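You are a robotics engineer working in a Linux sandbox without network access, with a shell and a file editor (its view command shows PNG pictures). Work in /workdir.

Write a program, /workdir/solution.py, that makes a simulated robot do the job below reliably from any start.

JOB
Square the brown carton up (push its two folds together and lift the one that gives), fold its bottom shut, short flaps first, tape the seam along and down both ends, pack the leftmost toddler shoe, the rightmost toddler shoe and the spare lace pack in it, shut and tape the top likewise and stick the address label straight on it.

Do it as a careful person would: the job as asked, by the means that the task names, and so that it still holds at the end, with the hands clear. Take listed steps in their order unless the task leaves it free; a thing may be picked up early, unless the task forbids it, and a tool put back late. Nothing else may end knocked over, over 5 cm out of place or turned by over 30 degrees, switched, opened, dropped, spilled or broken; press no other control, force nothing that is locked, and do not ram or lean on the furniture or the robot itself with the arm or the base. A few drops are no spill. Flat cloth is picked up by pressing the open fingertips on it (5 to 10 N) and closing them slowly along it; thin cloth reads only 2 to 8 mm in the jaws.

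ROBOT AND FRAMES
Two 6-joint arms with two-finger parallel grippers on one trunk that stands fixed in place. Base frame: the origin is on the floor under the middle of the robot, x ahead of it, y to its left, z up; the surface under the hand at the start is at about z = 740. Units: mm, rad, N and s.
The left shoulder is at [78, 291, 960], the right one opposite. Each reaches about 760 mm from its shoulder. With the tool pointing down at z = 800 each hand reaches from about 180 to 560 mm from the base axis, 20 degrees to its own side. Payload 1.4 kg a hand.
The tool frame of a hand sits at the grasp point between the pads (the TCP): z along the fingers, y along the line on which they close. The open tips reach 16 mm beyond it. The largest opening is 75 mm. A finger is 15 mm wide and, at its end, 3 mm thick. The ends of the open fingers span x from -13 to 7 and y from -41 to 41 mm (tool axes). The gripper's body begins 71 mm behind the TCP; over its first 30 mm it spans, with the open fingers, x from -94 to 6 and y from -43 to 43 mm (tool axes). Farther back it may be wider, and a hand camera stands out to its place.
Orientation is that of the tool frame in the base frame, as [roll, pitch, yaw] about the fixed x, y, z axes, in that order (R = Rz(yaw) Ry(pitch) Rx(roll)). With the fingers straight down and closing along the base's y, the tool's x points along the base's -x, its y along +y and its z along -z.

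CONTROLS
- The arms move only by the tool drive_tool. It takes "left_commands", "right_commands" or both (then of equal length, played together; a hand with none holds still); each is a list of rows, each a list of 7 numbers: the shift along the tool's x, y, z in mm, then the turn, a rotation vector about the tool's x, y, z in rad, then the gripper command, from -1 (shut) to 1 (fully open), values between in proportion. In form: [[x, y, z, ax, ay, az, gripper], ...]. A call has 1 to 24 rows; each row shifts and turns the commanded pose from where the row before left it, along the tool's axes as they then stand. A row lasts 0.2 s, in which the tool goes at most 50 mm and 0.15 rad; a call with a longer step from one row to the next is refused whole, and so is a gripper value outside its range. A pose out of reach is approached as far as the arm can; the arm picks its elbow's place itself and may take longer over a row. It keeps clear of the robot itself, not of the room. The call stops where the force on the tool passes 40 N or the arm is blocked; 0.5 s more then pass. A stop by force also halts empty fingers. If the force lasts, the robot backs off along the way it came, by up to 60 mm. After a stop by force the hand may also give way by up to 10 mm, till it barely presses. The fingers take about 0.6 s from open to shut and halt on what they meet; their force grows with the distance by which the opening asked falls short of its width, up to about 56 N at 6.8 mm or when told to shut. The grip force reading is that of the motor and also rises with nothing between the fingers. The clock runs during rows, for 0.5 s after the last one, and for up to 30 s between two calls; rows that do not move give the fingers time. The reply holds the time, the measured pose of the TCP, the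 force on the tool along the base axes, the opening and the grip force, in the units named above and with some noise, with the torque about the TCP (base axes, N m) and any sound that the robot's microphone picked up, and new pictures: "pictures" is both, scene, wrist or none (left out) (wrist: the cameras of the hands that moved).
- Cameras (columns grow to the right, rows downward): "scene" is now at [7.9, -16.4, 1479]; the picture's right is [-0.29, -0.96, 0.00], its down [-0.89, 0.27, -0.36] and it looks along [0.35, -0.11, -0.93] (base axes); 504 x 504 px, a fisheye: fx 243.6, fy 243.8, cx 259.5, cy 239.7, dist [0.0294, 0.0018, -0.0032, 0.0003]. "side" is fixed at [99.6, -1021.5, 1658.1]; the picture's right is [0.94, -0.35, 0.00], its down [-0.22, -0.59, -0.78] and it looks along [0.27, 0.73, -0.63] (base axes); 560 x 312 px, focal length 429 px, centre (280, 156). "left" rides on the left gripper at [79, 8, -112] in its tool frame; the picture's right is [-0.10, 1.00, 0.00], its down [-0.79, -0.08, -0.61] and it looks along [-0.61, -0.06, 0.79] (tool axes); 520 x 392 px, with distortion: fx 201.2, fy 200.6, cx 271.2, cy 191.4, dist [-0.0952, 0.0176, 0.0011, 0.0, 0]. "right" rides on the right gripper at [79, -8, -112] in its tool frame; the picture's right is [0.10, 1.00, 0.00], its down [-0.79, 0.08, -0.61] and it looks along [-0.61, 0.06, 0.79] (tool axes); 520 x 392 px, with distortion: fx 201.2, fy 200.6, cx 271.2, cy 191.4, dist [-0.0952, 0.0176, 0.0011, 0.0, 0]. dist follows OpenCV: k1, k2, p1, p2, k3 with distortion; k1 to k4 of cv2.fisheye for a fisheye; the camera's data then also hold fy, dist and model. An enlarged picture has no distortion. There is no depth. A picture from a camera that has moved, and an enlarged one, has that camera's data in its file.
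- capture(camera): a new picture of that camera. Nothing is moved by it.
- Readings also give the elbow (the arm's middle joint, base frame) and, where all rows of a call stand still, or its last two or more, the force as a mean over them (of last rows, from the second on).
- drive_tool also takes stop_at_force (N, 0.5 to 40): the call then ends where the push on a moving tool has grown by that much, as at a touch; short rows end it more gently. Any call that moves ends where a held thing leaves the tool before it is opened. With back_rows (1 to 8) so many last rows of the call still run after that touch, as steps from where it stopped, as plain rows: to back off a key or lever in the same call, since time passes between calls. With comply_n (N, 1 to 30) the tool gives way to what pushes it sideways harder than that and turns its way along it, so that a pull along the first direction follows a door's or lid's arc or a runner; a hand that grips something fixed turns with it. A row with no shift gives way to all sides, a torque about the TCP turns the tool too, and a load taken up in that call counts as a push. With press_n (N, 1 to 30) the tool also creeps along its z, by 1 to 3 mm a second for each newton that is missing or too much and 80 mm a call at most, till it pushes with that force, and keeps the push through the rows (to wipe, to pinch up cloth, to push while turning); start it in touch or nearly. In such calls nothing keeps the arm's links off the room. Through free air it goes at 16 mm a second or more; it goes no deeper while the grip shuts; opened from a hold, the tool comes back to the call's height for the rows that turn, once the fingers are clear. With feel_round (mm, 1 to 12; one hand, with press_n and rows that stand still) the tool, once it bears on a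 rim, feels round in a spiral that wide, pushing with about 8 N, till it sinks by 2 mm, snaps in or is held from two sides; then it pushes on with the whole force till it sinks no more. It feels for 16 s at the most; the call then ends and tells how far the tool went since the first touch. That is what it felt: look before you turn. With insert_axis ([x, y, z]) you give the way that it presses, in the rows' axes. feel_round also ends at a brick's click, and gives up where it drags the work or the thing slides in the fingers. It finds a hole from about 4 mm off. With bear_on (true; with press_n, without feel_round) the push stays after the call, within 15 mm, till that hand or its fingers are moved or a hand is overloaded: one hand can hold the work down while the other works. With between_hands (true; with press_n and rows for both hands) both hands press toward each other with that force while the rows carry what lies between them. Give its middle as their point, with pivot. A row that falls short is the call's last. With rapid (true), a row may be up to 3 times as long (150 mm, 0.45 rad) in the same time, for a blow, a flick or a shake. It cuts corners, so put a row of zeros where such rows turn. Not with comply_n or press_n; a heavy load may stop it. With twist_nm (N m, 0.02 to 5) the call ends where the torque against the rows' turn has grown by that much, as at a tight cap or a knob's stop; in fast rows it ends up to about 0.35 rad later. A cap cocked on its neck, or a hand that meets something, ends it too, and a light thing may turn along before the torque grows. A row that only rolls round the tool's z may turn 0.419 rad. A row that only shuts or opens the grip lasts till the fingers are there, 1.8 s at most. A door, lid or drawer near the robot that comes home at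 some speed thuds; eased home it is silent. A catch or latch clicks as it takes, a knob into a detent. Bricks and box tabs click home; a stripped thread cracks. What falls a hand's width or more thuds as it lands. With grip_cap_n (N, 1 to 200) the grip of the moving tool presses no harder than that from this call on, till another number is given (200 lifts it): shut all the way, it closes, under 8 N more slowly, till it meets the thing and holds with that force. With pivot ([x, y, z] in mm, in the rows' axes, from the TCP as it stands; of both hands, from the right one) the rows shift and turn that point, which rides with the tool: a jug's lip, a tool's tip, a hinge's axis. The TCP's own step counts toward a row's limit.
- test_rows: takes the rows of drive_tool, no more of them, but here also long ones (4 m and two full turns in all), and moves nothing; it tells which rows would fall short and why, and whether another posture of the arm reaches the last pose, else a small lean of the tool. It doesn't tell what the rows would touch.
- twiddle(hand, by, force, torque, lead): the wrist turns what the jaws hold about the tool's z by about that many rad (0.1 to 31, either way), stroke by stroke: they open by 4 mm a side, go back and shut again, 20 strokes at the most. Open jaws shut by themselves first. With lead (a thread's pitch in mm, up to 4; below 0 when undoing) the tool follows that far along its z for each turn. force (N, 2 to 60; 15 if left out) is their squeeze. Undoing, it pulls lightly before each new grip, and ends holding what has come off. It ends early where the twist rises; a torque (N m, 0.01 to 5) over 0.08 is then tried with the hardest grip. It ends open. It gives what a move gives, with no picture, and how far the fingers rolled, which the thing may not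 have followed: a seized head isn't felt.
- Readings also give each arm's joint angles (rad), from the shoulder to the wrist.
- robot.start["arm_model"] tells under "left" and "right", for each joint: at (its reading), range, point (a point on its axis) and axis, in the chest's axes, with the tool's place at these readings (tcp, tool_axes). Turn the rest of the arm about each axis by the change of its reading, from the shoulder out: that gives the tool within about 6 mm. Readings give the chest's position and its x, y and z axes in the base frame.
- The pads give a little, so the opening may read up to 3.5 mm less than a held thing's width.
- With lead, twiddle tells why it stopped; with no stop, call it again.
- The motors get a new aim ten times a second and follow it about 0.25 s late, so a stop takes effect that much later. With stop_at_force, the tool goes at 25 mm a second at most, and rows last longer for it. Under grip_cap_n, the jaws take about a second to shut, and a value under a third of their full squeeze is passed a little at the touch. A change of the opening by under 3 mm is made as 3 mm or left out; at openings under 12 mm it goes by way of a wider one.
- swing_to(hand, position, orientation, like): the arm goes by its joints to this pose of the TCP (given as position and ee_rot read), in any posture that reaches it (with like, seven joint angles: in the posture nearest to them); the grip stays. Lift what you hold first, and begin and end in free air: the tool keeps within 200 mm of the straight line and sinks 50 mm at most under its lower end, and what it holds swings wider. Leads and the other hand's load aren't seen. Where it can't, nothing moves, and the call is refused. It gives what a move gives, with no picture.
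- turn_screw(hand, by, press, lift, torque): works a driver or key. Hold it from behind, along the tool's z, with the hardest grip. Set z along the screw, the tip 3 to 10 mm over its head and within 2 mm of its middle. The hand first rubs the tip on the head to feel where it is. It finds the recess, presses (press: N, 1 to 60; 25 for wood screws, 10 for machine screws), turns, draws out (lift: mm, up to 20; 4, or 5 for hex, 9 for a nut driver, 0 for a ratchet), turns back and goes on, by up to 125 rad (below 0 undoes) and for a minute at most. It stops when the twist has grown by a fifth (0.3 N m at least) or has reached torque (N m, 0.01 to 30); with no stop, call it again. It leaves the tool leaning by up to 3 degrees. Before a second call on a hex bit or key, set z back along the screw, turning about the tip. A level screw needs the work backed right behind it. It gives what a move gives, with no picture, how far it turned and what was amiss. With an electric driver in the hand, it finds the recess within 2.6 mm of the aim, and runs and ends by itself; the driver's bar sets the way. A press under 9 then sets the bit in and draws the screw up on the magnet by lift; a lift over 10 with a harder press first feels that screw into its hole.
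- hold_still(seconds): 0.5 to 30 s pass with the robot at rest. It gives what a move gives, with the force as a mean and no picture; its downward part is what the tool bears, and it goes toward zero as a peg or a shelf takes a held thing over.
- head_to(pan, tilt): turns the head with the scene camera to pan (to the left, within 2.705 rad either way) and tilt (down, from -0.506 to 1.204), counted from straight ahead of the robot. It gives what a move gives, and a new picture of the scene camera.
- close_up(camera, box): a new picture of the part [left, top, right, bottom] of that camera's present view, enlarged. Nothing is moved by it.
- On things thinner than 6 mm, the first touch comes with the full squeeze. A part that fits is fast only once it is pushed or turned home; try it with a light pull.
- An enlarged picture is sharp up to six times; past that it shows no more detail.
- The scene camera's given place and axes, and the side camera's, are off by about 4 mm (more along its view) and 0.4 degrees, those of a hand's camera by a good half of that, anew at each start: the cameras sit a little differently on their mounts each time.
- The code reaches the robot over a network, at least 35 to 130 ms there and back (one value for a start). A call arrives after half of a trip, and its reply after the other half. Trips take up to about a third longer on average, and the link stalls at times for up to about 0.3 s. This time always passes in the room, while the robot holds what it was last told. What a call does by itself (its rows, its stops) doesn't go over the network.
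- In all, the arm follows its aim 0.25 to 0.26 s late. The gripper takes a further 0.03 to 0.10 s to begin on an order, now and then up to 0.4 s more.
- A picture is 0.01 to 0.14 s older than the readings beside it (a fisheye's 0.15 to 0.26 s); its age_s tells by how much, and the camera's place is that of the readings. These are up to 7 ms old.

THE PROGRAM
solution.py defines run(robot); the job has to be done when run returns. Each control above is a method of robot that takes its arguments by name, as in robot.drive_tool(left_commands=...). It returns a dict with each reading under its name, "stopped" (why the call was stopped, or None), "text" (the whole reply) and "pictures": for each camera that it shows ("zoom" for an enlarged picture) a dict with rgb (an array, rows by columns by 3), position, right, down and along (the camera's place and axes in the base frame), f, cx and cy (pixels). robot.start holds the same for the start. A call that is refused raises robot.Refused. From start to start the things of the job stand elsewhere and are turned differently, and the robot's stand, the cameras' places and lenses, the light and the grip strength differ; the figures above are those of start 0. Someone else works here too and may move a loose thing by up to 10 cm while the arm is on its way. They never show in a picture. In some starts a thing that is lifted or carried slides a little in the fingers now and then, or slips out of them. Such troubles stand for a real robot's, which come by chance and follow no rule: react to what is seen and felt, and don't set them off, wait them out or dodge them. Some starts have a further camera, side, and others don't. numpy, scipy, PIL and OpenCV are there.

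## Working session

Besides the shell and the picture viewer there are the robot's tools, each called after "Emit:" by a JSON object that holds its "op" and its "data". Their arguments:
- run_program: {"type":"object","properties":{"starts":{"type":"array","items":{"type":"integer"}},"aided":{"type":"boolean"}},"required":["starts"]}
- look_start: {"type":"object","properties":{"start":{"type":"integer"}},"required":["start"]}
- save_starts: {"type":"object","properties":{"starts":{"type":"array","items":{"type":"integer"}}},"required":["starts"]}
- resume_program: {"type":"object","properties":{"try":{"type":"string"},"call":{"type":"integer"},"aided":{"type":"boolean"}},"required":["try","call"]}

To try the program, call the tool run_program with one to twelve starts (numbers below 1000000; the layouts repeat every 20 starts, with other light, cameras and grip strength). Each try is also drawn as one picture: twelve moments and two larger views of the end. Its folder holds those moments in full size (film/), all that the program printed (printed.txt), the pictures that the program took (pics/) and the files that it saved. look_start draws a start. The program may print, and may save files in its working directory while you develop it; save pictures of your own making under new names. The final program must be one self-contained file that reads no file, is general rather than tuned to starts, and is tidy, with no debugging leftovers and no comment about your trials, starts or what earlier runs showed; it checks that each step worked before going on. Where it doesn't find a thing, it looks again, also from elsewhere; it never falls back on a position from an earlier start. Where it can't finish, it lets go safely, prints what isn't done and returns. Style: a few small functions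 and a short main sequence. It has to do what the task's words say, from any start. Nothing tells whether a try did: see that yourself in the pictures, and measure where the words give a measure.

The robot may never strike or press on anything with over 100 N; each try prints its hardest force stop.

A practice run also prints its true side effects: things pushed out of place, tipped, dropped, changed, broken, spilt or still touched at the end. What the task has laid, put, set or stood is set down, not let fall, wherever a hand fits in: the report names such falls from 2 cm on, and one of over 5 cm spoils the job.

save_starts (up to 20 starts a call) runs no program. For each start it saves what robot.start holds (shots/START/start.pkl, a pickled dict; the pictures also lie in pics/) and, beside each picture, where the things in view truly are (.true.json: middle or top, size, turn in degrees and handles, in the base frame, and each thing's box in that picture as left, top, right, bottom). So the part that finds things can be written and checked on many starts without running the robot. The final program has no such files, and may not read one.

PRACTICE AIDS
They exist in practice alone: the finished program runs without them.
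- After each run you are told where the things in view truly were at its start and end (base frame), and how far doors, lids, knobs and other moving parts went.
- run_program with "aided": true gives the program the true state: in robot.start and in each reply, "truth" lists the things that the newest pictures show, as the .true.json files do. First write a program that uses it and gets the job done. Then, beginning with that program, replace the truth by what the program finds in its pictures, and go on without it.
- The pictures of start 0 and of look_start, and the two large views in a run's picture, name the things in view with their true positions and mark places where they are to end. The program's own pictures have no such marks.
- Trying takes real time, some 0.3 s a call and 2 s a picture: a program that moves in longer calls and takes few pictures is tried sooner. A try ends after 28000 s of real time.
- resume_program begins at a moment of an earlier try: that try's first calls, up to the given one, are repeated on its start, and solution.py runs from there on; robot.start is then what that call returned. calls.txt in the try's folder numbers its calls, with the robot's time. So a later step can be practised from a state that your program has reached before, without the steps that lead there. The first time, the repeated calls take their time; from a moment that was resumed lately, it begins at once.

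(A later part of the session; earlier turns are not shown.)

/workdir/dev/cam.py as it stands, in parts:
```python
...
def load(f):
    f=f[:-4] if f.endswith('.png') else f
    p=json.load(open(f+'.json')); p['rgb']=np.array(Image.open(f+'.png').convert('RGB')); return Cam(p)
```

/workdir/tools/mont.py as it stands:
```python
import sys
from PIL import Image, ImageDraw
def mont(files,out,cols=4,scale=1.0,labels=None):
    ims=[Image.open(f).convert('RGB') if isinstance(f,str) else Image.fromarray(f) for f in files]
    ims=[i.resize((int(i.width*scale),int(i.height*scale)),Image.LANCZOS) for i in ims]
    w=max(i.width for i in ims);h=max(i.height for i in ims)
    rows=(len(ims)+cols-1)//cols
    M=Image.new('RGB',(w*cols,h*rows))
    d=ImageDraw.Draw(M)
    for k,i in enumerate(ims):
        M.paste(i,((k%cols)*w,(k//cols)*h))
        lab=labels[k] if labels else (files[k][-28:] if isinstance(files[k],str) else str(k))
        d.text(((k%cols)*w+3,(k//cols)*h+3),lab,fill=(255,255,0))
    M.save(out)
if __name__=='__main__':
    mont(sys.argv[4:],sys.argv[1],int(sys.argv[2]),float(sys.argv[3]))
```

```bash
cd /workdir; cat sol/c_flat.py sol/d_box.py
```

```text
# ---------------------------------------------------------------- the flat carton

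FOLD = 205                                   # from the flat carton's middle to either fold
FLAT = patch(-FOLD, FOLD, -136, 136)
FOLD_HANDS = np.r_[patch(-FOLD - 105, -FOLD, 0, 85), patch(FOLD, FOLD + 20, -20, 30)]


def at_rest(hand, swing=0):
    out = heading(swing)
    return Goal(SHOULDER[hand] + (175 + abs(swing)) * out + 70 * Z, tool(slant(out, 10), -out))


def rest_hands(arms, swing=-65):
    """Both hands up, and out of the head's view."""
    arms.move({h: Goal(arms[h].place() * [1, 1, 0] + Z * max(arms[h].place()[2], 930), arms[h].turn) for h in SIDE})
    arms.travel({"left": at_rest("left"), "right": at_rest("right", swing)})


def squaring_spot(eyes, flat):
    """Where the flat carton, square to the robot, and the hands at its folds have room."""
    def cost(spot):
        rooms = (eyes.room(spot.at(FLAT)), eyes.room(spot.at(FOLD_HANDS)), spot.origin[0] - 302,
                 min(eyes.room(flat.toward(spot, part).at(FLAT)) for part in np.linspace(0.15, 1, 7)))
        return flat.apart(spot) + sum(max(0, 20 - room)**2 for room in rooms) / 2
    return min((Frame(x, y, TABLE, -90) for x, y in grid(range(312, 401, 8), range(-330, -60, 8))), key=cost)


def slide_flat(arms, flat, end):
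    """Press a fingertip of each hand on the flat carton, far apart, and take it along."""
    places = patch(-FOLD + 25, FOLD - 25, -110, 110, 10)
    places = places[np.minimum(flat.at(places), end.at(places))[:, 0] > 280]
    across = flat.toward(end, 0.5).at(places)[:, 1]

    def tips(part, up, press=0, drag=0):
        step = {}
        for hand, k in SIDE.items():
            point = places[np.argmax(k * across)] + up * Z
            way = flat.toward(end, part + 0.1).at(point) - flat.toward(end, part - 0.1).at(point)
            push = drag * way / (np.linalg.norm(way) + 1) - Z * press
            step[hand] = Goal(flat.toward(end, part).at(point), tool(slant(X, 4), -X), 0, push)
        return step
    arms.travel(tips(0, 90))
    arms.settle(tips(0, 15))
    arms.move(tips(0, 0), tips(0, 0, 5), speed=6, wait=1)
    arms.move(*[tips(part, 0, 5, 3.5) for part in np.linspace(0.2, 1, 5)], speed=10, wait=2)
    arms.move(tips(1, 0), tips(1, 30), speed=10)


def lay_out(arms, eyes):
    """Bring the flat carton to where there is room to square it up."""
    spot = squaring_spot(eyes, eyes.flat())
    for _ in range(7):
        flat = eyes.flat()
        if flat.apart(spot) < 20 and flat.at(FLAT)[:, 0].min() > 168:
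            return flat
        slide_flat(arms, flat, flat.toward(spot, 1 / np.ceil(flat.apart(spot) / 130)))
        rest_hands(arms)
    raise Trouble("the flat carton doesn't come free")


def fold_stop(flat, point, lean, push=NIL):
    """The left fingertip as a stop at the left fold."""
    return flat.goal(point, tool(slant(X, lean), -Y), 0, push, 16 * Z)


def square_up(arms, flat):
    """Push the folds together, lift the right one over its dead point and bend the creases well past square."""
    upright = tool(-Z, -Y)

    def folds(gap, up, push=0):
        return {"left": fold_stop(flat, vec(-FOLD + 7.5 - gap, 0, up - 1), 37, push * (X - Z / 4)),
                "right": flat.goal(vec(FOLD - 2 + gap, 0, up + 14), upright, 0, -push * X, NIL)}
    arms.travel(folds(25, 100))
    arms.settle(folds(25, 15))
    arms.move(folds(25, 0), folds(0, 0), folds(0, 0, 8), speed=5, wait=2)
    stop, start = flat.local(arms.left.place(16 * Z)), flat.local(arms.right.tcp)

    def corner(deg, slid):
        return start + vec(170 * (cos(deg) - 1) + slid - 5, 0, 170 * sin(deg) - 2)

    def hold(deg, slid, push):
        return fold_stop(flat, stop + (vec(slid, 0, 6) if slid else 0), np.clip(deg - 60, 37, 52), push * X - Z * (0 if slid else 2))

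    def lift(deg, slid, push, jaw=0):
        below = 14 + 0.3 * np.clip(deg - 25, 0, 30)
        point = corner(deg, slid) + vec(1 + 0.28 * below + jaw / 2, 0, 16 - below)
        return {"left": hold(deg, slid, push),
                "right": flat.goal(point, upright, jaw, -push * unit(corner(deg, 0) - stop - 13 * Z), NIL)}

    def fork(deg, push, slid=70, out=0, drag=0):
        turn = tool(slant(X, deg / 2 - 90), -Y)
        depth = 25 * cos(deg / 2) / sin(deg / 2) - 16 - out
        return {"right": flat.goal(corner(deg, slid) + turn[:, 2] * depth, turn, 50, turn[:, 2] * push - X * drag, NIL)}
    arms.move(*[lift(deg, 0, push) for deg, push in ((3, 25), (8, 25), (15, 15), (25, 8), (40, 5), (60, 3), (80, 2))], speed=6)
    arms.move(lift(80, 1, 1), lift(80, 70, 1), lift(90, 70, 1, 25), lift(100, 70, 1, 50), speed=10, wait=1)
    leaning = tool(slant(X, -40), -Y)
    arms.move({"right": flat.goal(corner(100, 70) + vec(6, 0, 6), leaning, 50, NIL, vec(0, 25, 16))}, speed=8, wait=1)
    arms.move(*[{**fork(deg, 2), "left": hold(deg, 70, 2)} for deg in (100, 113)], speed=8, wait=1)
    arms.shift(12, left=flat.turn @ vec(-130, 0, 200))
    slid = 70 - np.clip(-258 - flat.origin[1], 0, 80)
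    arms.move(fork(125, 3), fork(135, 3), fork(143, 3), speed=8, wait=10)
    arms.move(fork(136, 2, slid, drag=min(2, (70 - slid) / 10)), speed=8, wait=2)
    arms.move(*[fork(deg, 0, slid, out) for deg, out in ((130, 0), (115, 0), (100, 5), (90, 15), (90, 60))], speed=8)


# ---------------------------------------------------------------- turning the carton
# A carton's frame is at the middle of its walls, with x along the seam toward the right hand.

ON_FLAPS, ON_BOTTOM = TABLE + 136, TABLE + 54.5
TOP = 54.5
STATIONS = [(430, -180, -48), (445, -140, -45), (410, -210, -51), (455, -105, -41), (390, -235, -55),
            (375, -255, -58), (415, -150, -48)]       # where both arms reach all round the carton, best first


def station(eyes, z):
    """Where the carton has room to be folded and taped."""
    def room(spot):
        return min(eyes.room(spot.at(patch(-124, 124, -89, 89))) - 25, eyes.room(spot.at(patch(-200, 215, -40, 40))), 25)
    return max((Frame(x, y, z, deg) for x, y, deg in STATIONS), key=room)


def turn_over(arms, box):
    """Lift the carton between two fingertips so that it swings round, and roll it on over its edge onto its bottom."""
    turns = {"left": spin(Y, -45) @ tool(slant(-Y, 48), -X), "right": tool(slant(Y, 50), -X)}

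    def axle(x, height, push=7, gap=0):
        return {hand: box.goal(vec(x, k * (90 + gap), TABLE + height - box.origin[2]), turns[hand], 0,
                               push * vec(0, -k, 0.07), 16 * Z) for hand, k in SIDE.items()}
    arms.travel(axle(40, 240, 0, 35))
    arms.settle(axle(40, 100, 0, 22))
    arms.move(axle(40, 100, 0), axle(40, 100), speed=6, wait=2)
    arms.move(axle(40, 160), axle(40, 220), speed=10, wait=3)
    spy("hanging")
    arms.move(*[axle(45 - 190 * sin(deg), 188 * cos(deg)) for deg in (0, 12, 24, 36, 46)], axle(-105, 90), speed=8, wait=1)
    spy("down")
    arms.move(axle(-105, 90, 0), axle(-105, 90, 0, 25), speed=8)
    arms.move(axle(-105, 250, 0, 40))


def stand_up(arms, tube, spot):
    """Take the lying carton by its upper bottom flap, turn its bottom up and stand it on the spot."""
    def hold(frame, tipped, flare, up, back=0, jaw=0):
        tip, inward = spin(X, -tipped), vec(0, cos(flare), -sin(flare))
        fingers = inward * cos(58) + X * sin(58)
        height = TABLE + 136 * sin(tipped) + 88 * cos(tipped) + up
        return {"left": Frame(*frame.origin[:2], height, frame.deg).goal(
            tip @ (vec(-28, -113, 86) - fingers * back), tip @ tool(fingers, inward), jaw, NIL, NIL)}
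    arms.travel(hold(tube, 0, 35, 55, 70, 62))
    arms.settle(hold(tube, 0, 35, -18, 70, 62))
    spy("before")
    arms.move(hold(tube, 0, 35, 2, -3, 62), speed=8, trim=3)
    spy("at")
    arms.move(hold(tube, 0, 35, 14), speed=8, wait=3)
    print("pinch", arms.left.opening)
    spy("shut")
    arms.left.load = NIL, 1.1
    clear = tube.moved(0, 25, 0)
    arms.move(*[hold(clear, tipped, 8, 22) for tipped in (18, 30)], speed=15)
    spy("up")
    arms.move(*[hold(clear.toward(spot, part), tipped, 8, 22)
                for tipped, part in ((45, 0), (60, 0.1), (75, 0.3), (90, 0.6), (90, 1))], speed=15)
    spy("over")
    arms.left.load = NIL, 0
    arms.move(hold(spot, 90, 6, -6), speed=6, wait=1)
    spy("down")
    arms.grip("left", 62)
    arms.move(hold(spot, 90, 6, 100, jaw=62), speed=15)
    spy("off")


# ---------------------------------------------------------------- flaps

LONG_STOPS = [-24, 0, 15, 35, 55, 75, 90]


def on_flap(side, deg, out, along=0, off=0):
    """A point on an upper flap that is folded in by deg, and the flap's outward normal."""
    short = abs(side[0])
    hinge = side * (120 if short else 85) + Z * (46.6 if short else 51)
    normal = side * cos(deg) + Z * sin(deg)
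    return hinge + (Z * cos(deg) - side * sin(deg)) * out + np.cross(Z, side) * along + normal * off, normal


def aslant(along, across, camera):
    """A tool that points down, by so many degrees along the seam and across it."""
    return tool(vec(sin(along) / cos(along), sin(across) / cos(across), -1), heading(camera))


# A folder tells for each angle of its flap: the hand, the flap's side, the tool's axes, its opening and the force.

def left_folder(deg):
    return "left", -X, aslant(np.interp(deg, [0, 90, 130, 158], [42, 40, 28, 15]), 0, 180), 0, 2 + deg / 40


def right_folder(deg):
    knots = [5, -12, -20, -8], [28, 24, 22, 12], [-75, -62, -52, -55]
    return "right", X, aslant(*[np.interp(deg, [0, 90, 130, 158], k) for k in knots]), 0, 2 + deg / 40


def back_folder(_):
    return "left", Y, aslant(50, -45, -170), 0, 6.5


def front_folder(_):
    return "right", -Y, aslant(0, 45, -90), 66, 6.5


def keeper(deg):
    return "right", X, aslant(4, 0, -147), 0, np.interp(deg, [80, 94], [6, 18])


def folding(box, folders, deg, along=0, push=1, up=0):
    step = {}
    for hand, side, turn, jaw, force in (folder(deg) for folder in folders):
        point, normal = on_flap(side, deg, 66, along, 6.5)
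        step[hand] = box.goal(point + up * Z, turn, jaw, -normal * force * push * np.clip(deg / 12, 0, 1))
    return step


def fold(arms, box, folders, stops, along=0):
    """Fold one flap, or two that face each other, so that the pushes cancel."""
    arms.travel(folding(box, folders, stops[0] - 4, along, 0, 60))
    arms.settle(folding(box, folders, stops[0], along, 0))
    for last, deg in zip(stops, stops[1:]):
        arms.move(*[folding(box, folders, d, along) for d in ((last + deg) / 2, deg)], speed=10, trim=8)
    spy(deg)


def let_spring(arms, box, folders, deg, along=0):
    arms.move(*[folding(box, folders, d, along, 0) for d in range(deg - 20, 20, -20)], speed=15)
    arms.move(folding(box, folders, 30, along, 0, 55))


def pinch(box, up=-6, jaw=None, push=NIL):
    """The right hand at the right flap."""
    turn = tool(slant(Y, 35), -Y)
    return {"right": box.goal(on_flap(X, 0, 72, off=1.75)[0] - turn[:, 2] * up, turn, jaw, push, NIL)}


def lead(arms, box, spot):
    """Take the open carton by its right flap and slide it to a spot."""
    arms.travel(pinch(box, 80, 60))
    arms.settle(pinch(box, 50))
    arms.move(pinch(box), speed=12, wait=1, trim=3)
    if not 0.5 < arms.grip("right", 0) < 8:
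        print("pinch", arms.right.opening)
    arms.move(*[pinch(box.toward(spot, part)) for part in np.linspace(0.2, 1, 5)], speed=10, wait=1)


def let_go_of_flap(arms, box):
    arms.grip("right", 50)
    arms.move(pinch(box, 70), speed=15)


def wedge_square(arms, box, spot):
    """With the right flap held, draw the walls square and fold the left flap in, where it keeps them so."""
    def wedge(frame, deg, force, up=0):
        point, normal = on_flap(-X, deg, 70, -25, 3.5)
        return {"left": frame.goal(point + up * Z, tool(slant(X, 24), Y), 40, -normal * force, vec(-3, -20, 16)),
                **pinch(spot, push=normal * force * [1, 1, 0])}
    arms.travel(wedge(box, -15, 0, 70))
    arms.settle({"left": wedge(box, -15, 0, 35)["left"]})
    arms.move(wedge(box, -15, 0), wedge(box, 0, 0), wedge(box, 10, 2), wedge(spot, 14, 2), wedge(spot, 30, 3),
              wedge(spot, 52, 4), speed=8)
    spy("wedge")
    arms.move(wedge(spot, 30, 0), wedge(spot, 10, 0), wedge(spot, 10, 0, 50), speed=15)


def shove(arms, box, spot):
    """Slide the folded carton to a spot between two fingertips on its end walls."""
    def ends(frame, gap=0, push=0, up=0):
        turns = {"left": tool(slant(X, 30), Y), "right": tool(slant(Y, 30), -Y)}
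        return {hand: frame.goal(vec(-k * (127 + gap), 0, 22 + up), turns[hand], 0, k * push * X) for hand, k in SIDE.items()}
    arms.travel(ends(box, 25, 0, 110))
    arms.settle(ends(box, 20))
    arms.move(ends(box), *[ends(box.toward(spot, part), 0, 5) for part in np.linspace(0, 1, 6)], speed=10, wait=1)
    arms.move(ends(spot), ends(spot, 20), ends(spot, 25, 0, 110), speed=15)


def shut_bottom(arms, eyes, box):
    fold(arms, box, (left_folder, right_folder), [-24, 0, 30, 60, 85, 105, 120, 140, 152, 158])
    let_spring(arms, box, (left_folder, right_folder), 158)
    box = eyes.carton(box)
    fold(arms, box, (back_folder, front_folder), LONG_STOPS)
    let_spring(arms, box, (back_folder, front_folder), 90)


def shut_top(arms, eyes, box):
    """The goods keep the right flap from being bent well past square, so it is held down till a long flap is over it."""
    fold(arms, box, (left_folder, right_folder), [-24, 0, 30, 60, 85, 96])
    let_spring(arms, box, (left_folder, right_folder), 96)
    arms.move(folding(box, [left_folder], -20, 0, 0, 70))
    box = eyes.carton(box)
    fold(arms, box, [keeper], [30, 55, 80, 88, 94], -42)
    fold(arms, box, [left_folder], [25, 60, 85, 105, 120, 140, 152, 158], -15)
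    let_spring(arms, box, [left_folder], 158, -15)
    fold(arms, box, [back_folder], LONG_STOPS, 40)
    arms.move(folding(box, [back_folder], 90, 40, 2.8), speed=6, trim=5)
    let_spring(arms, box, [keeper], 94, -42)
    fold(arms, box, [front_folder], LONG_STOPS)
    let_spring(arms, box, [front_folder], 90)
    let_spring(arms, box, [back_folder], 90, 40)


def straddle(box, up, press=0):
    """The left hand's open fingertips on both long flaps."""
    return {"left": box.goal(vec(-65, 0, TOP + up), tool(slant(X, 28 + up / 8), -X), 72, -press * Z, vec(4, 0, 16))}


def hold_shut(arms, box):
    arms.move(straddle(box, 95), speed=40)
    arms.settle(straddle(box, 70))
    for up, press in ((45, 2), (30, 8), (12, 14), (0, 18), (0, 20)):
        arms.move(straddle(box, up, press), speed=6, trim=5)


def spy(tag):
    pass


def log(*words):
    print(*words, file=open("log.txt", "a"))
```

```bash
cd /workdir; cat sol/e_tape.py sol/f_pack.py; cat dev/full.py dev/harness.py dev/cam.py
```

```text
# ---------------------------------------------------------------- taping
# The gun's frame is at its middle as it lies on its side, with x from the handle to the roller.

ROLLER, HANDLE, GUN_WEIGHT = vec(141, -50, 0), vec(-50, -17.5, -4), (vec(25, 0, 0), 4.6)
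GUN_GRASP = tool(slant(X, 5), X)


def in_hand(point):
    return (point - HANDLE) @ GUN_GRASP


def at_gun(gun, up, jaw=None):
    return {"right": gun.goal(HANDLE + up * Z, GUN_GRASP, jaw, NIL, NIL)}


def take_gun(arms, gun):
    arms.travel(at_gun(gun, 170, 55))
    arms.settle(at_gun(gun, 50))
    arms.settle(at_gun(gun, 0), speed=10)
    if not 16 < arms.grip("right", 0) < 28:
        print("gun width", arms.right.opening)
    arms.right.load = in_hand(GUN_WEIGHT[0]), GUN_WEIGHT[1]
    arms.move(at_gun(gun, 10), at_gun(gun, 170), speed=12)


def put_gun_back(arms, gun):
    arms.travel(at_gun(gun, 230), 25)
    arms.settle(at_gun(gun, 30), speed=15)
    arms.move(at_gun(gun, 2), speed=6, trim=2)
    arms.right.load = NIL, 0
    arms.move(at_gun(gun, 0), speed=5, wait=1)
    arms.grip("right", 55)
    arms.move(at_gun(gun, 50), at_gun(gun, 170), speed=20)


class Roller:
    """Guides the gun's roller in the carton's frame: by place along a face, by force into it."""

    def __init__(self, arms, box):
        self.arms, self.box, self.at = arms, box, in_hand(ROLLER)
        self.x, self.z, self.force = 0, 0, NIL

    def goal(self, x, z, pitch, push=NIL, y=0):
        nose = vec(cos(pitch), 0, -sin(pitch))
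        return {"right": self.box.goal(vec(x, y, z), np.c_[nose, np.cross(-Y, nose), -Y] @ GUN_GRASP, 0, push, self.at)}

    def go(self, x, z, pitch, push_x=None, push_z=None, speed=6):
        """Where no push is given, the force that the last step lacked is added."""
        push = vec(self.force[0] if push_x is None else push_x, self.force[1], self.force[2] if push_z is None else push_z)
        self.arms.move(self.goal(x, z, pitch, push), speed=speed)
        self.force = push + self.arms.right.strain() @ self.box.turn
        self.x, y, self.z = self.box.local(self.arms.right.place(self.at))
        log("  %d %d %d > %d %d %d F" % (x, z, pitch, self.x, y, self.z), *self.force.round(1), self.arms.heard.split("\n")[0], truly(self))

    def correct(self, x, z):
        """Take the roller to be at (x, z), as felt from the carton's faces."""
        self.at = self.at + self.box.turn @ vec(x - self.x, 0, z - self.z) @ self.arms.right.turn
        self.x, self.z = x, z

    def align(self, eyes):
        """See how far to the side the roller truly is."""
        arm, across = self.arms.right, self.box.turn[:, 1]
        off = (eyes.roller() - arm.place(self.at)) @ across
        print("  align %.0f" % off)
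        self.at = self.at + off * across @ arm.turn


def side_hold(box, up, press=0):
    """The left fingertip on the back flap, out of the gun's way."""
    return {"left": box.goal(vec(-75, 64, TOP + 3 + up), aslant(36, -46, -170), 0, -press * Z)}


def tape_first_end(roller):
    """Press the tape on the right end wall, roll up it and over the edge."""
    roller.go(168, -12, 92, 0, 0, speed=15)
    roller.go(146, -12, 92, -1.5)
    for push in (-3, -5.5):
        roller.go(roller.x, -12, 92, push)
    wall = roller.x
    for z in (4, 20, 32):
        roller.go(wall, z, 92, -5.5)
    for z in range(38, 100, 5):
        roller.go(wall, z, 92, -2.2)
        if roller.x < wall - 12:
            break
    else:
        raise Trouble("the roller doesn't come over the carton's edge")
    roller.go(wall - 17, roller.z + 2, 92, 0)
    roller.go(wall - 17, roller.z, 92, 0, -1.5)
    roller.go(wall - 17, roller.z - 3, 92, None, -7)
    roller.go(wall - 40, roller.z, 92, None, -7)
    roller.correct(roller.x + 135 - wall, 65)


def roll_to(roller, x, press=8):
    roller.go(x, roller.z, np.interp(x, [-110, -20, 60, 100], [22, 60, 88, 92]), None, -press)


def tape_far_end(roller, eyes):
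    """Roll on till the roller drops over the edge, then down the left end wall, and tip the blade into the tape."""
    top = roller.z
    for x in range(-104, -180, -7):
        roll_to(roller, x, 5.5)
        if roller.z < top - 10:
            break
    roller.go(roller.x - 10, top - 28, 18, 0, 0)
    spy("edge")
    roller.align(eyes)
    roller.go(roller.x - 3, top - 36, 18)
    roller.go(roller.x, top - 36, 18, 2)
    for down in (36, 50, 64, 78):
        roller.go(roller.x, top - down, 18, 5.5)
        if roller.force[2] < -9:
            raise Trouble("the gun catches on the carton's edge")
    spy("far")
    for pitch in range(30, 62, 5):
        roller.go(roller.x, top - down, pitch, 5, -2)
        if "snap" in roller.arms.heard:
            break
    roller.go(roller.x - 25, top - down, 30, 0, 0, speed=10)
    roller.go(roller.x - 10, top + 25, 35, 0, 0, speed=15)


def tape_seam(arms, eyes, box):
    roller = Roller(arms, box)
    arms.travel(roller.goal(175, 110, 92), 25)
    roller.go(172, 20, 92, 0, 0, speed=15)
    roller.align(eyes)
    tape_first_end(roller)
    for x in (80, 60):
        roll_to(roller, x)
    arms.move(straddle(box, 35), speed=10)
    arms.move(side_hold(box, 35))
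    arms.settle(side_hold(box, 10))
    arms.move(side_hold(box, 0), side_hold(box, 0, 12), side_hold(box, 0, 24), speed=6, trim=3)
    for x in range(45, -91, -15):
        if x in (15, -75):
            roller.align(eyes)
        roll_to(roller, x)
    tape_far_end(roller, eyes)
    arms.travel(roller.goal(100, 110, 88), 25)
    arms.move(side_hold(box, 0), side_hold(box, 60), speed=15)


# ---------------------------------------------------------------- packing
# A thing's frame is on the table under its middle, with x along it.

Kind = namedtuple("Kind", "name size grip_height squeeze")
SHOE, PACK = Kind("shoe", (143, 54, 63), 30, 25), Kind("lace pack", (75, 45, 28), 21, 10)
FLOOR = -46.5


def at_thing(thing, kind, tilt, up=0, jaw=None):
    return {"left": thing.goal(Z * (kind.grip_height + up), aslant(tilt, 0, 180), jaw, NIL, NIL)}


def take(arms, thing, kind, tilt):
    arms.travel(at_thing(thing, kind, tilt, 215, 75))
    arms.settle(at_thing(thing, kind, tilt, kind.size[2] + 10))
    arms.move(at_thing(thing, kind, tilt), speed=10, trim=2)
    print("   miss", arms.left.miss())
    print("   width", arms.grip("left", 0, kind.squeeze))
    arms.left.load = NIL, 0.8
    arms.move(at_thing(thing, kind, tilt, 70), speed=15)
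    arms.shift(25, left=145 * Z + 70 * unit((SHOULDER["left"] - thing.origin) * [1, 1, 0]))


def stow(arms, box, kind, tilt, x, y, up=0):
    """Lower the held thing through the middle of the opening, then aside and against the right wall."""
    def at(x, y, up):
        return at_thing(box.moved(x, y, FLOOR), kind, tilt, up)
    arms.travel(at(25, 0, 205), 30)
    arms.settle(at(25, 0, 200))
    arms.move(at(25, 0, 165), at(x, 0, 150), at(x, 0, 74), at(x + 6, y, 72), speed=10, trim=2)
    print("   in", arms.left.miss())
    arms.move(at(x + 6, y, up - 3), speed=8, wait=1, trim=2)
    print("   down", arms.left.miss())
    spy("down")
    arms.left.load = NIL, 0
    arms.grip("left", arms.left.opening + 14)
    arms.move(at(x, y, 60), at(x, 0, 85), at(x, 0, 200), speed=15)
from harness import *
def stages(d):
    arms,eyes,v=d.arms,d.eyes,d.v
    def see(z=None):
        v['box']=eyes.carton(v.get('box')); v['box'].__init__(*v['box'].origin[:2],z or v['box'].origin[2],wrap(v['box'].deg+55,180)-55); return v['box']
    def gun(): g=LAY[eyes.k]['gun']; return Frame(*g[0][:2],769,g[0][2])
    def flat(): rest_hands(arms); eyes.survey(); v['flat']=lay_out(arms,eyes)
    def square(): square_up(arms,v['flat']); rest_hands(arms)
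    def stand(): stand_up(arms,eyes.carton(),station(eyes,ON_FLAPS)); rest_hands(arms)
    def wedge():
        spot=station(eyes,ON_FLAPS); lead(arms,see(),spot); wedge_square(arms,eyes.carton(spot),spot); let_go_of_flap(arms,spot)
    def bottom(): shut_bottom(arms,eyes,see())
    def centre():
        box=see(); spot=station(eyes,box.origin[2])
        if box.apart(spot)>20: shove(arms,box,spot)
    def tape():
        box=see(); take_gun(arms,gun()); hold_shut(arms,box); tape_seam(arms,eyes,box); put_gun_back(arms,gun()); rest_hands(arms); d.zoom('scene',see().origin,75)
    def flip(): turn_over(arms,see()); rest_hands(arms)
    def pack(i):
        def f():
            L=LAY[eyes.k]; p,kind,o=([(s,SHOE,90) for s in L['shoes']]+[(L['pack'][0],PACK,0)])[i]
            r=bearing(vec(*p[:2],0)-SHOULDER['left']); T=Frame(*p[:2],740,r+wrap(p[2]+o-r,180))
            tilt=next((t for t in((28,36,44) if i<2 else(40,44)) if lean('left',at_thing(T,kind,t)['left'])<4),44); box=see(ON_BOTTOM)
            take(arms,T,kind,tilt); stow(arms,box,kind,tilt,*((45,36),(45,-36),(72,0,42))[i]); rest_hands(arms)
            box=see(ON_BOTTOM); print([(box.local(vec(*t['centre'])).round().tolist(),t['tilt'],t['foot_top_z'][1]) for t in eyes.T if 'shoe' in t['name'] or 'pack' in t['name']][:3])
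        return f
    def back(): spot=station(eyes,ON_BOTTOM); lead(arms,see(ON_BOTTOM),spot); let_go_of_flap(arms,spot); rest_hands(arms); d.zoom('scene',see().origin,60)
    def top():
        c=eyes.carton; eyes.carton=lambda b:(lambda F:Frame(*F.origin[:2],ON_BOTTOM,wrap(F.deg+55,180)-55))(c(b))
        try: shut_top(arms,eyes,see(ON_BOTTOM))
        finally: del eyes.carton
    return [('flat',flat),('square',square),('stand',stand),('wedge',wedge),('bottom',bottom),('centre',centre),('tape',tape),('flip',flip),('p0',pack(0)),('p1',pack(1)),('p2',pack(2)),('back',back),('top',top),('centre2',centre),('tape2',tape)]
def go(d,until=None):
    st=stages(d)
    for i in range(d.v.get('next',0),len(st)):
        st[i][1](); d.v['next']=i+1; d.mark(st[i][0])
        if st[i][0]==until: break
"dev only: loads sol/*.py into one namespace, adds checkpoints and truth eyes"
import sys,glob,pickle,json,os,types
sys.path.insert(0,'/workdir/dev'); sys.path.insert(0,'/workdir/tools')
import numpy as np
np.set_printoptions(precision=1,suppress=True,linewidth=200)
S=types.ModuleType('S'); sys.modules['S']=S
for f in sorted(glob.glob('/workdir/sol/*.py')): exec(compile(open(f).read(),f,'exec'),S.__dict__)
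from S import *
import cv2
LAY=pickle.load(open('/workdir/looks/layouts.pkl','rb'))
def things(k):
    L=LAY[k]; fl=Frame(*L['flat'][0][:2],740,L['flat'][0][2]); R=[('shoe',s,(54,143,63)) for s in L['shoes']]+[('pack',L['pack'][0],(75,45,28))]
    R+=[('gun',L['gun'][0] if L['gun'] else (*fl.at(vec(365,177,0))[:2],fl.deg+180),(307,125,58))]
    l=L['label'][0]; R+=[('feeder',(*(vec(*l[:2],0)+27*heading(l[2]+90))[:2],l[2]),(120,118,75))]
    lf=[o for o in L['other'] if 'leaflet' in o[0]]
    if lf: R+=[('leaflet',lf[0][1],(420,193,265))]
    elif k in(0,2,4,5,7,8,11,17): R+=[('leaflet',(*fl.at(vec(0,429,0))[:2],fl.deg),(420,193,265))]
    return R
class Tap:
    "counts calls, keeps checkpoints"
    def __init__(s,robot): s.r=robot; s.start=robot.start; s.Refused=robot.Refused; s.n=0; s.last=robot.start; s.truth=robot.start.get('truth')
    def __getattr__(s,name):
        def f(**k):
            r=getattr(s.r,name)(**k); s.n+=1
            if 'left_position' in r: s.last=r
            if 'truth' in r: s.truth=r['truth']
            if name=='drive_tool':
                x=[l for l in r['text'].split('\n') if l and not l.startswith(('time','left_','right_','chest','head pan','left joints','right joints'))]
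                if x and x[0].replace(', rip','')!='heard: rip': print('   !',s.n,' '.join(x)[:150])
            return r
        return f
def slack(hand, goal):
    q = inverse(hand, goal.point - goal.turn @ goal.at, goal.turn)
    return min((q - LOW).min(), (HIGH - q).min())
def key(r): return np.r_[r['time'],r['left_position'],r['right_position']]
class Dev:
    def __init__(s,robot,Eyes=None):
        s.tap=Tap(robot); s.arms=Arms(s.tap); s.eyes=(Eyes or TruthEyes)(s.arms); s.v={}
        if robot.start['time']>0:
            for f in sorted(glob.glob('/workdir/runs/*/ck_*.pkl'),key=os.path.getmtime)[::-1]:
                with open(f,'rb') as h:
                    k=pickle.load(h); d=key(robot.start)-k
                    if -.1<d[0]<9 and abs(d[1:]).max()<3:
                        s.tap.n,s.arms.left,s.arms.right,e,s.v=pickle.load(h); s.eyes.__dict__.update(e); print('resumed',f[9:]); break
            else: raise SystemExit('no checkpoint')
    def mark(s,name):
        with open(f'ck_{name}.pkl','wb') as h:
            pickle.dump(key(s.tap.last),h); pickle.dump((s.tap.n,s.arms.left,s.arms.right,{k:v for k,v in s.eyes.__dict__.items() if k!='arms'},s.v),h)
        print('== %s: call %d'%(name,s.tap.n))
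    def show(s,tag=''):
        print('  ',tag,*['| %s miss%s w%.0f'%(h[0],s.arms[h].miss().round().astype(int),s.arms[h].opening) for h in SIDE])
    def zoom(s,cam,P,half):
        from cam import Cam
        try: c=Cam(s.tap.capture(camera=cam)['pictures'][cam])
        except s.tap.Refused: cam='scene'; c=Cam(s.tap.capture(camera=cam)['pictures'][cam])
        u,v=c.project(np.array(P,float)); H,W=c.rgb.shape[:2]; a=half;b=half*H/W
        u=np.clip(u,a,W-a);v=np.clip(v,b,H-b)
        return s.tap.close_up(camera=cam,box=[int(x) for x in(u-a,v-b,u+a,v+b)])
def show(F): return '(%.0f,%.0f,%.0f,%.0f)'%(*F.origin,F.deg)
class TruthEyes:
    def __init__(s,arms): s.arms=arms; s.k=None
    def layout(s,k):
        s.k=k; m=np.ones((300,400),'uint8')
        for n,p,sz in things(k):
            P=Frame(*p[:2],0,p[2]).at(np.array([(i*sz[0]/2,j*sz[1]/2,0) for i,j in((1,1),(1,-1),(-1,-1),(-1,1))]))
            if n=='gun': P=Frame(*p[:2],0,p[2]).at(np.c_[[(-153,-30),(-153,-5),(-20,-5),(-10,45),(35,63),(80,45),(95,0),(135,-20),(153,-45),(150,-62),(90,-62),(-20,-32)],np.zeros(12)])
            cv2.fillPoly(m,[((P[:,1::-1]+[1000,200])/4).round().astype('int32')],0)
        s.map=4*(cv2.distanceTransform(m,cv2.DIST_L2,5)-cv2.distanceTransform(1-m,cv2.DIST_L2,5))
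    def room(s,P): i=((P[...,:2]+[200,1000])/4).round().astype(int); return s.map[i[...,0],i[...,1]].min(-1)
    def truth(s):
        T=[]
        for cam in('scene','side'):
            try: T+=s.arms.robot.capture(camera=cam)['truth']
            except s.arms.robot.Refused: pass
        s.T=T; return {t['name']:t for t in T}
    def survey(s):
        s.arms.call('head_to',pan=0,tilt=1.1); f=s.flat()
        s.layout(int(np.argmin([f.apart(Frame(*L['flat'][0][:2],740,L['flat'][0][2])) for L in LAY])))
    def flat(s):
        T=s.truth(); w,k=[(T['brown carton %s wall'%n],k) for n,k in(('right',-120),('left',120),('back',-85)) if 'brown carton %s wall'%n in T][0]
        a=np.cross(Z,w['axis']); a*=-np.sign(a[1]); f=Frame(*(vec(*w['centre'])+k*a)[:2],740,bearing(a)); print('   flat',show(f)); return f
    def carton(s,guess=None):
        T=s.truth(); P={k:vec(*T[n]['centre']) for k,n in dict(l='brown carton left wall',r='brown carton right wall',b='brown carton back wall',f='brown carton').items() if n in T}
        if not(('l' in P and 'r' in P) or ('b' in P and 'f' in P and len(P)>2)): print('   box hidden',list(P)); return guess
        c=(P['l']+P['r'])/2 if 'l' in P and 'r' in P else (P['b']+P['f'])/2
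        a=unit(P['r']-c if 'r' in P else c-P['l']); F=Frame(*c,bearing(a))
        s.now={''.join(w[0] for w in n.split()[2:]):t['now'] for n,t in sorted(T.items()) if 'now' in t and 'carton' in n}
        print('   box',show(F),' '.join('%s=%.0f'%kv for kv in s.now.items() if abs(kv[1])>1.5 and kv[0] not in('bw','rw'))); return F
    def roller(s):
        g=s.truth().get('red tape gun'); c,h=vec(*g['centre']),vec(*g['handles'][0]); G=s.arms.right.turn@GUN_GRASP.T; u=unit(h-c); v=unit(np.cross(G[:,2],u)); u0=unit(vec(-93.3,-17.4,0))
        from cam import Cam
        cam=Cam(s.arms.robot.capture(camera='scene')['pictures']['scene']); uu,vv=cam.project(s.arms.right.place(in_hand(vec(60,-10,20)))); r=s.arms.robot.close_up(camera='scene',box=[int(uu-55),int(vv-55),int(uu+55),int(vv+55)])
        p=c+u*(ROLLER@u0)+v*(ROLLER@np.cross(Z,u0))
        pickle.dump((r['pictures']['zoom'],s.arms.right.tcp,s.arms.right.turn,c,h,p),open('hub_%d.pkl'%s.arms.robot.n,'wb'))
        return p
def truly(r):
    T={t['name']:t for t in r.arms.robot.capture(camera='scene').get('truth',[])}; g=T.get('red tape gun')
    if not g: return ''
    c,h=vec(*g['centre']),vec(*g['handles'][0]); A=r.arms.right; G=A.turn@GUN_GRASP.T; u=unit(h-c); v=unit(np.cross(G[:,2],u)); u0=unit(vec(-93.3,-17.4,0)); p=c+u*(ROLLER@u0)+v*(ROLLER@np.cross(Z,u0))
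    e=np.degrees(np.cross(G@u0,u))@G
    return '| true %d %d %d dh %d %d %d rot %.1f %.1f'%(*r.box.local(p).round(),*((h-A.place(in_hand(vec(-93.3,-17.4,0))))@G).round(),e[1],e[2])
S.truly=lambda r:''
import numpy as np, cv2, json
from PIL import Image
class Cam:
    def __init__(s,p):
        s.rgb=p['rgb']; s.pos=np.array(p['position'],float)
        U,_,V=np.linalg.svd(np.c_[p['right'],p['down'],p['along']]); s.R=U@V
        s.f=np.array([p['f'],p.get('fy',p['f'])]); s.c=np.array([p['cx'],p['cy']]); s.model=p.get('model'); s.dist=np.array(p.get('dist',[0,0,0,0,0]),float)
    def project(s,P):
        Q=(np.asarray(P,float)-s.pos)@s.R
        if s.model=='fisheye':
            r=np.hypot(Q[...,0],Q[...,1])+1e-9; t=np.arctan2(r,Q[...,2]); k=s.dist; t2=t*t
            d=t*(1+t2*(k[0]+t2*(k[1]+t2*(k[2]+t2*k[3]))))
            return Q[...,:2]*(d/r)[...,None]*s.f+s.c
        z=np.maximum(Q[...,2],1e-3); x=Q[...,0]/z;y=Q[...,1]/z; r2=x*x+y*y;k=s.dist
        g=1+r2*(k[0]+r2*(k[1]+r2*k[4]))
        return np.stack([x*g+2*k[2]*x*y+k[3]*(r2+2*x*x),y*g+k[2]*(r2+2*y*y)+2*k[3]*x*y],-1)*s.f+s.c
    def ray(s,uv):
        uv=np.asarray(uv,float); n=((uv-s.c)/s.f).reshape(-1,1,2)
        if s.model=='fisheye':
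            d=np.linalg.norm(n[:,0],axis=1)+1e-12;t=d.copy();k=s.dist
            for _ in range(8): t2=t*t; t=d/(1+t2*(k[0]+t2*(k[1]+t2*(k[2]+t2*k[3]))))
            v=np.c_[n[:,0]*(np.sin(t)/d)[:,None],np.cos(t)]
        else:
            m=cv2.undistortPointsIter(n,np.eye(3),s.dist,None,None,(3,30,1e-9))[:,0]; v=np.c_[m,np.ones(len(m))]; v/=np.linalg.norm(v,axis=1)[:,None]
        return (v@s.R.T).reshape(uv.shape[:-1]+(3,))
    def onz(s,uv,z):
        d=s.ray(uv); return s.pos+d*((z-s.pos[2])/d[...,2])[...,None]
    def top(s,z,x0,x1,y0,y1,res=2.):
        X,Y=np.meshgrid(np.arange(x1,x0,-res),np.arange(y1,y0,-res),indexing='ij')
        uv=s.project(np.stack([X,Y,np.full_like(X,z)],-1)).astype(np.float32)
        return cv2.remap(s.rgb,uv[...,0],uv[...,1],cv2.INTER_CUBIC)
def load(f):
    f=f[:-4] if f.endswith('.png') else f
    p=json.load(open(f+'.json')); p['rgb']=np.array(Image.open(f+'.png').convert('RGB')); return Cam(p)
```

```bash
cd /workdir; ls runs | tail -15; ls runs/075_start8 runs/075_start8/pics | head -80; cat tools/pv.py; python3 -c "
import pickle
d=pickle.load(open('looks/3.pkl','rb'))
for k,v in d.items():
    print(k,[(c,p['rgb'].shape,round(p['f']),round(p['cx']),round(p['cy'])) for c,p in v['pictures'].items()])
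print(d['park'].keys())
for t in d['park']['truth']: print(t)
"
```

```text
066_start8
067_start8
068_start8
069_start8
070_start8
071_start8
072_start8
073_start8
074_start8
075_start8
076_start3
077_start3
078_start3
079_start8
080_start8
runs/075_start8:
calls.txt
ck_grip.pkl
ck_taped.pkl
film
film.png
hub_209.pkl
hub_239.pkl
hub_249.pkl
hub_262.pkl
pics
printed.txt
solution.py

runs/075_start8/pics:
243_side.json
243_side.png
247_scene.json
247_scene.png
248_side.json
248_side.png
249_scene.json
249_scene.png
250_zoom.json
250_zoom.png
279_scene.json
279_scene.png
280_side.json
280_side.png
281_scene.json
281_scene.png
282_zoom.json
282_zoom.png
289_scene.json
289_scene.png
290_side.json
290_side.png
291_scene.json
291_scene.png
292_zoom.json
292_zoom.png
302_scene.json
302_scene.png
303_side.json
303_side.png
304_scene.json
304_scene.png
305_zoom.json
305_zoom.png
333_scene.json
333_scene.png
334_side.json
334_side.png
335_scene.json
335_scene.png
336_zoom.json
336_zoom.png
342_scene.json
342_scene.png
343_side.json
343_side.png
345_scene.json
345_scene.png
346_side.json
346_side.png
348_scene.json
348_scene.png
349_side.json
349_side.png
351_scene.json
351_scene.png
352_side.json
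352_side.png
354_scene.json
354_scene.png
355_side.json
355_side.png
356_zoom.json
356_zoom.png
358_scene.json
# pv.py [run-prefix|last] cols scale [slice a:b:c] [pattern]
import sys,glob,os
sys.path.insert(0,'/workdir/tools')
from mont import mont
if os.path.exists('/workdir/v/a.png'): os.remove('/workdir/v/a.png')
run=sys.argv[1]
d=sorted(glob.glob('/workdir/runs/*'))[-1] if run=='last' else sorted(glob.glob('/workdir/runs/'+run+'*'))[-1]
pat=sys.argv[5] if len(sys.argv)>5 else 'pics/*'
fs=[f for f in sorted(glob.glob(d+'/'+pat+'.png')) if '/000_' not in f]
if len(sys.argv)>4:
    a=sys.argv[4]
    if ':' in a: fs=fs[slice(*[int(x) if x else None for x in a.split(':')])]
    else: fs=[fs[int(i)] for i in a.split(',')]
print(d,len(fs))
mont(fs,'/workdir/v/a.png',int(sys.argv[2]),float(sys.argv[3]),[os.path.basename(f)[:-4] for f in fs])

from PIL import Image
Image.open('/workdir/v/a.png').convert('RGB').point(lambda v:int(255*(v/255)**.65)).save('/workdir/v/a.png')
start [('scene', (504, 504, 3), 244, 260, 240), ('right', (392, 520, 3), 201, 271, 191), ('left', (392, 520, 3), 201, 271, 191), ('side', (312, 560, 3), 335, 280, 156)]
park [('scene', (504, 504, 3), 244, 260, 240)]
zl [('zoom', (504, 504, 3), 618, 392, 362)]
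zr [('zoom', (504, 504, 3), 579, 102, 312)]
zg [('zoom', (504, 504, 3), 432, -129, 163)]
right [('right', (392, 520, 3), 201, 271, 191)]
dict_keys(['stopped', 'text', 'time', 'left_position', 'left_ee_rot', 'left_ft_force', 'left_ft_torque', 'left_grip_width', 'left_finger_force', 'left_joint angles', 'left_elbow', 'right_position', 'right_ee_rot', 'right_ft_force', 'right_ft_torque', 'right_grip_width', 'right_finger_force', 'right_joint angles', 'right_elbow', 'chest position', 'chest axes', 'head pan, tilt', 'truth', 'pictures'])
{'name': 'brown carton', 'centre': [405.0, -44.0, 742.0], 'size': [240.0, 101.0, 4.0], 'yaw': -102.0, 'tilt': 0, 'foot_top_z': [740.0, 743.0]}
{'name': 'toddler shoe', 'centre': [570.0, 231.0, 771.0], 'size': [54.0, 143.0, 63.0], 'yaw': -128.0, 'tilt': 0, 'foot_top_z': [740.0, 803.0]}
{'name': 'brown carton inside', 'top': [362.0, -34.0, 828.0], 'size': [228.0, 158.0], 'yaw': -102.0}
{'name': 'toddler shoe', 'centre': [501.0, 129.0, 771.0], 'size': [54.0, 143.0, 63.0], 'yaw': -113.0, 'tilt': 0, 'foot_top_z': [740.0, 803.0]}
{'name': 'spare lace pack', 'centre': [434.0, 261.0, 754.0], 'size': [75.0, 45.0, 28.0], 'yaw': -31.0, 'tilt': 0, 'foot_top_z': [740.0, 768.0]}
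{'name': 'address label', 'centre': [673.0, 30.0, 815.0], 'size': [76.0, 114.0, 0.0], 'yaw': -102.0, 'tilt': 0, 'foot_top_z': [814.0, 816.0]}
{'name': 'brown carton right bottom flap', 'centre': [274.0, -225.0, 745.0], 'handles': [[246.0, -191.0, 744.0]], 'moves': 'turns', 'axis': [0.21, 0.98, -0.03], 'pivot': [317.0, -234.0, 745.0], 'now': -0.0, 'shut_open': [90.0, 0.0]}
{'name': 'brown carton back bottom flap', 'centre': [278.0, -190.0, 752.0], 'handles': [[236.0, -221.0, 752.0]], 'moves': 'turns', 'axis': [-0.21, -0.98, 0.0], 'pivot': [320.0, -199.0, 752.0], 'now': 0.0, 'shut_open': [90.0, 0.0]}
{'name': 'red tape gun', 'centre': [242.0, -484.0, 769.0], 'size': [307.0, 125.0, 58.0], 'yaw': 49.0, 'tilt': 0, 'foot_top_z': [740.0, 798.0], 'handles': [[194.0, -566.0, 769.0]]}
{'name': 'brown carton right wall', 'centre': [362.0, -244.0, 745.0], 'moves': 'turns', 'axis': [-0.98, 0.21, 0.0], 'pivot': [380.0, -161.0, 743.0], 'now': 2.0, 'shut_open': [90.0, 0.0]}
{'name': 'brown carton back wall', 'centre': [370.0, -210.0, 752.0], 'moves': 'turns', 'axis': [-0.98, 0.21, 0.0], 'pivot': [344.0, -327.0, 750.0], 'now': 178.0, 'shut_open': [90.0, 0.0]}
{'name': 'brown carton back top flap', 'centre': [461.0, -229.0, 752.0], 'handles': [[495.0, -237.0, 752.0]], 'moves': 'turns', 'axis': [0.21, 0.98, 0.0], 'pivot': [419.0, -220.0, 752.0], 'now': 0.0, 'shut_open': [90.0, 0.0]}
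{'name': 'brown carton front bottom flap', 'centre': [313.0, -24.0, 742.0], 'handles': [[288.0, 21.0, 742.0]], 'moves': 'turns', 'axis': [0.21, 0.98, 0.0], 'pivot': [356.0, -33.0, 742.0], 'now': 0.0, 'shut_open': [90.0, 0.0]}
{'name': 'brown carton left bottom flap', 'centre': [325.0, 10.0, 749.0], 'handles': [[285.0, -10.0, 750.0]], 'moves': 'turns', 'axis': [-0.21, -0.98, 0.03], 'pivot': [367.0, 1.0, 749.0], 'now': 0.0, 'shut_open': [90.0, 0.0]}
{'name': 'brown carton left wall', 'centre': [413.0, -9.0, 749.0], 'moves': 'turns', 'axis': [-0.98, 0.21, 0.0], 'pivot': [395.0, -92.0, 750.0], 'now': 2.0, 'shut_open': [90.0, 0.0]}
```

```bash
cd /workdir; cat > /tmp/m.py <<'E'
import pickle,numpy as np,cv2,sys
ks=[int(x) for x in sys.argv[1].split(',')]
rows=[]
for k in ks:
    d=pickle.load(open(f'looks/{k}.pkl','rb'))
    rows.append(np.hstack([d['park']['pictures']['scene']['rgb']]+[d[z]['pictures']['zoom']['rgb'] for z in('zl','zr','zg')]))
im=np.vstack(rows); im=cv2.resize(im,None,fx=.8,fy=.8,interpolation=cv2.INTER_AREA)
cv2.imwrite('v/a.png',im[...,::-1])
E
python3 /tmp/m.py 3,8,12
```

```text
(no output)
```

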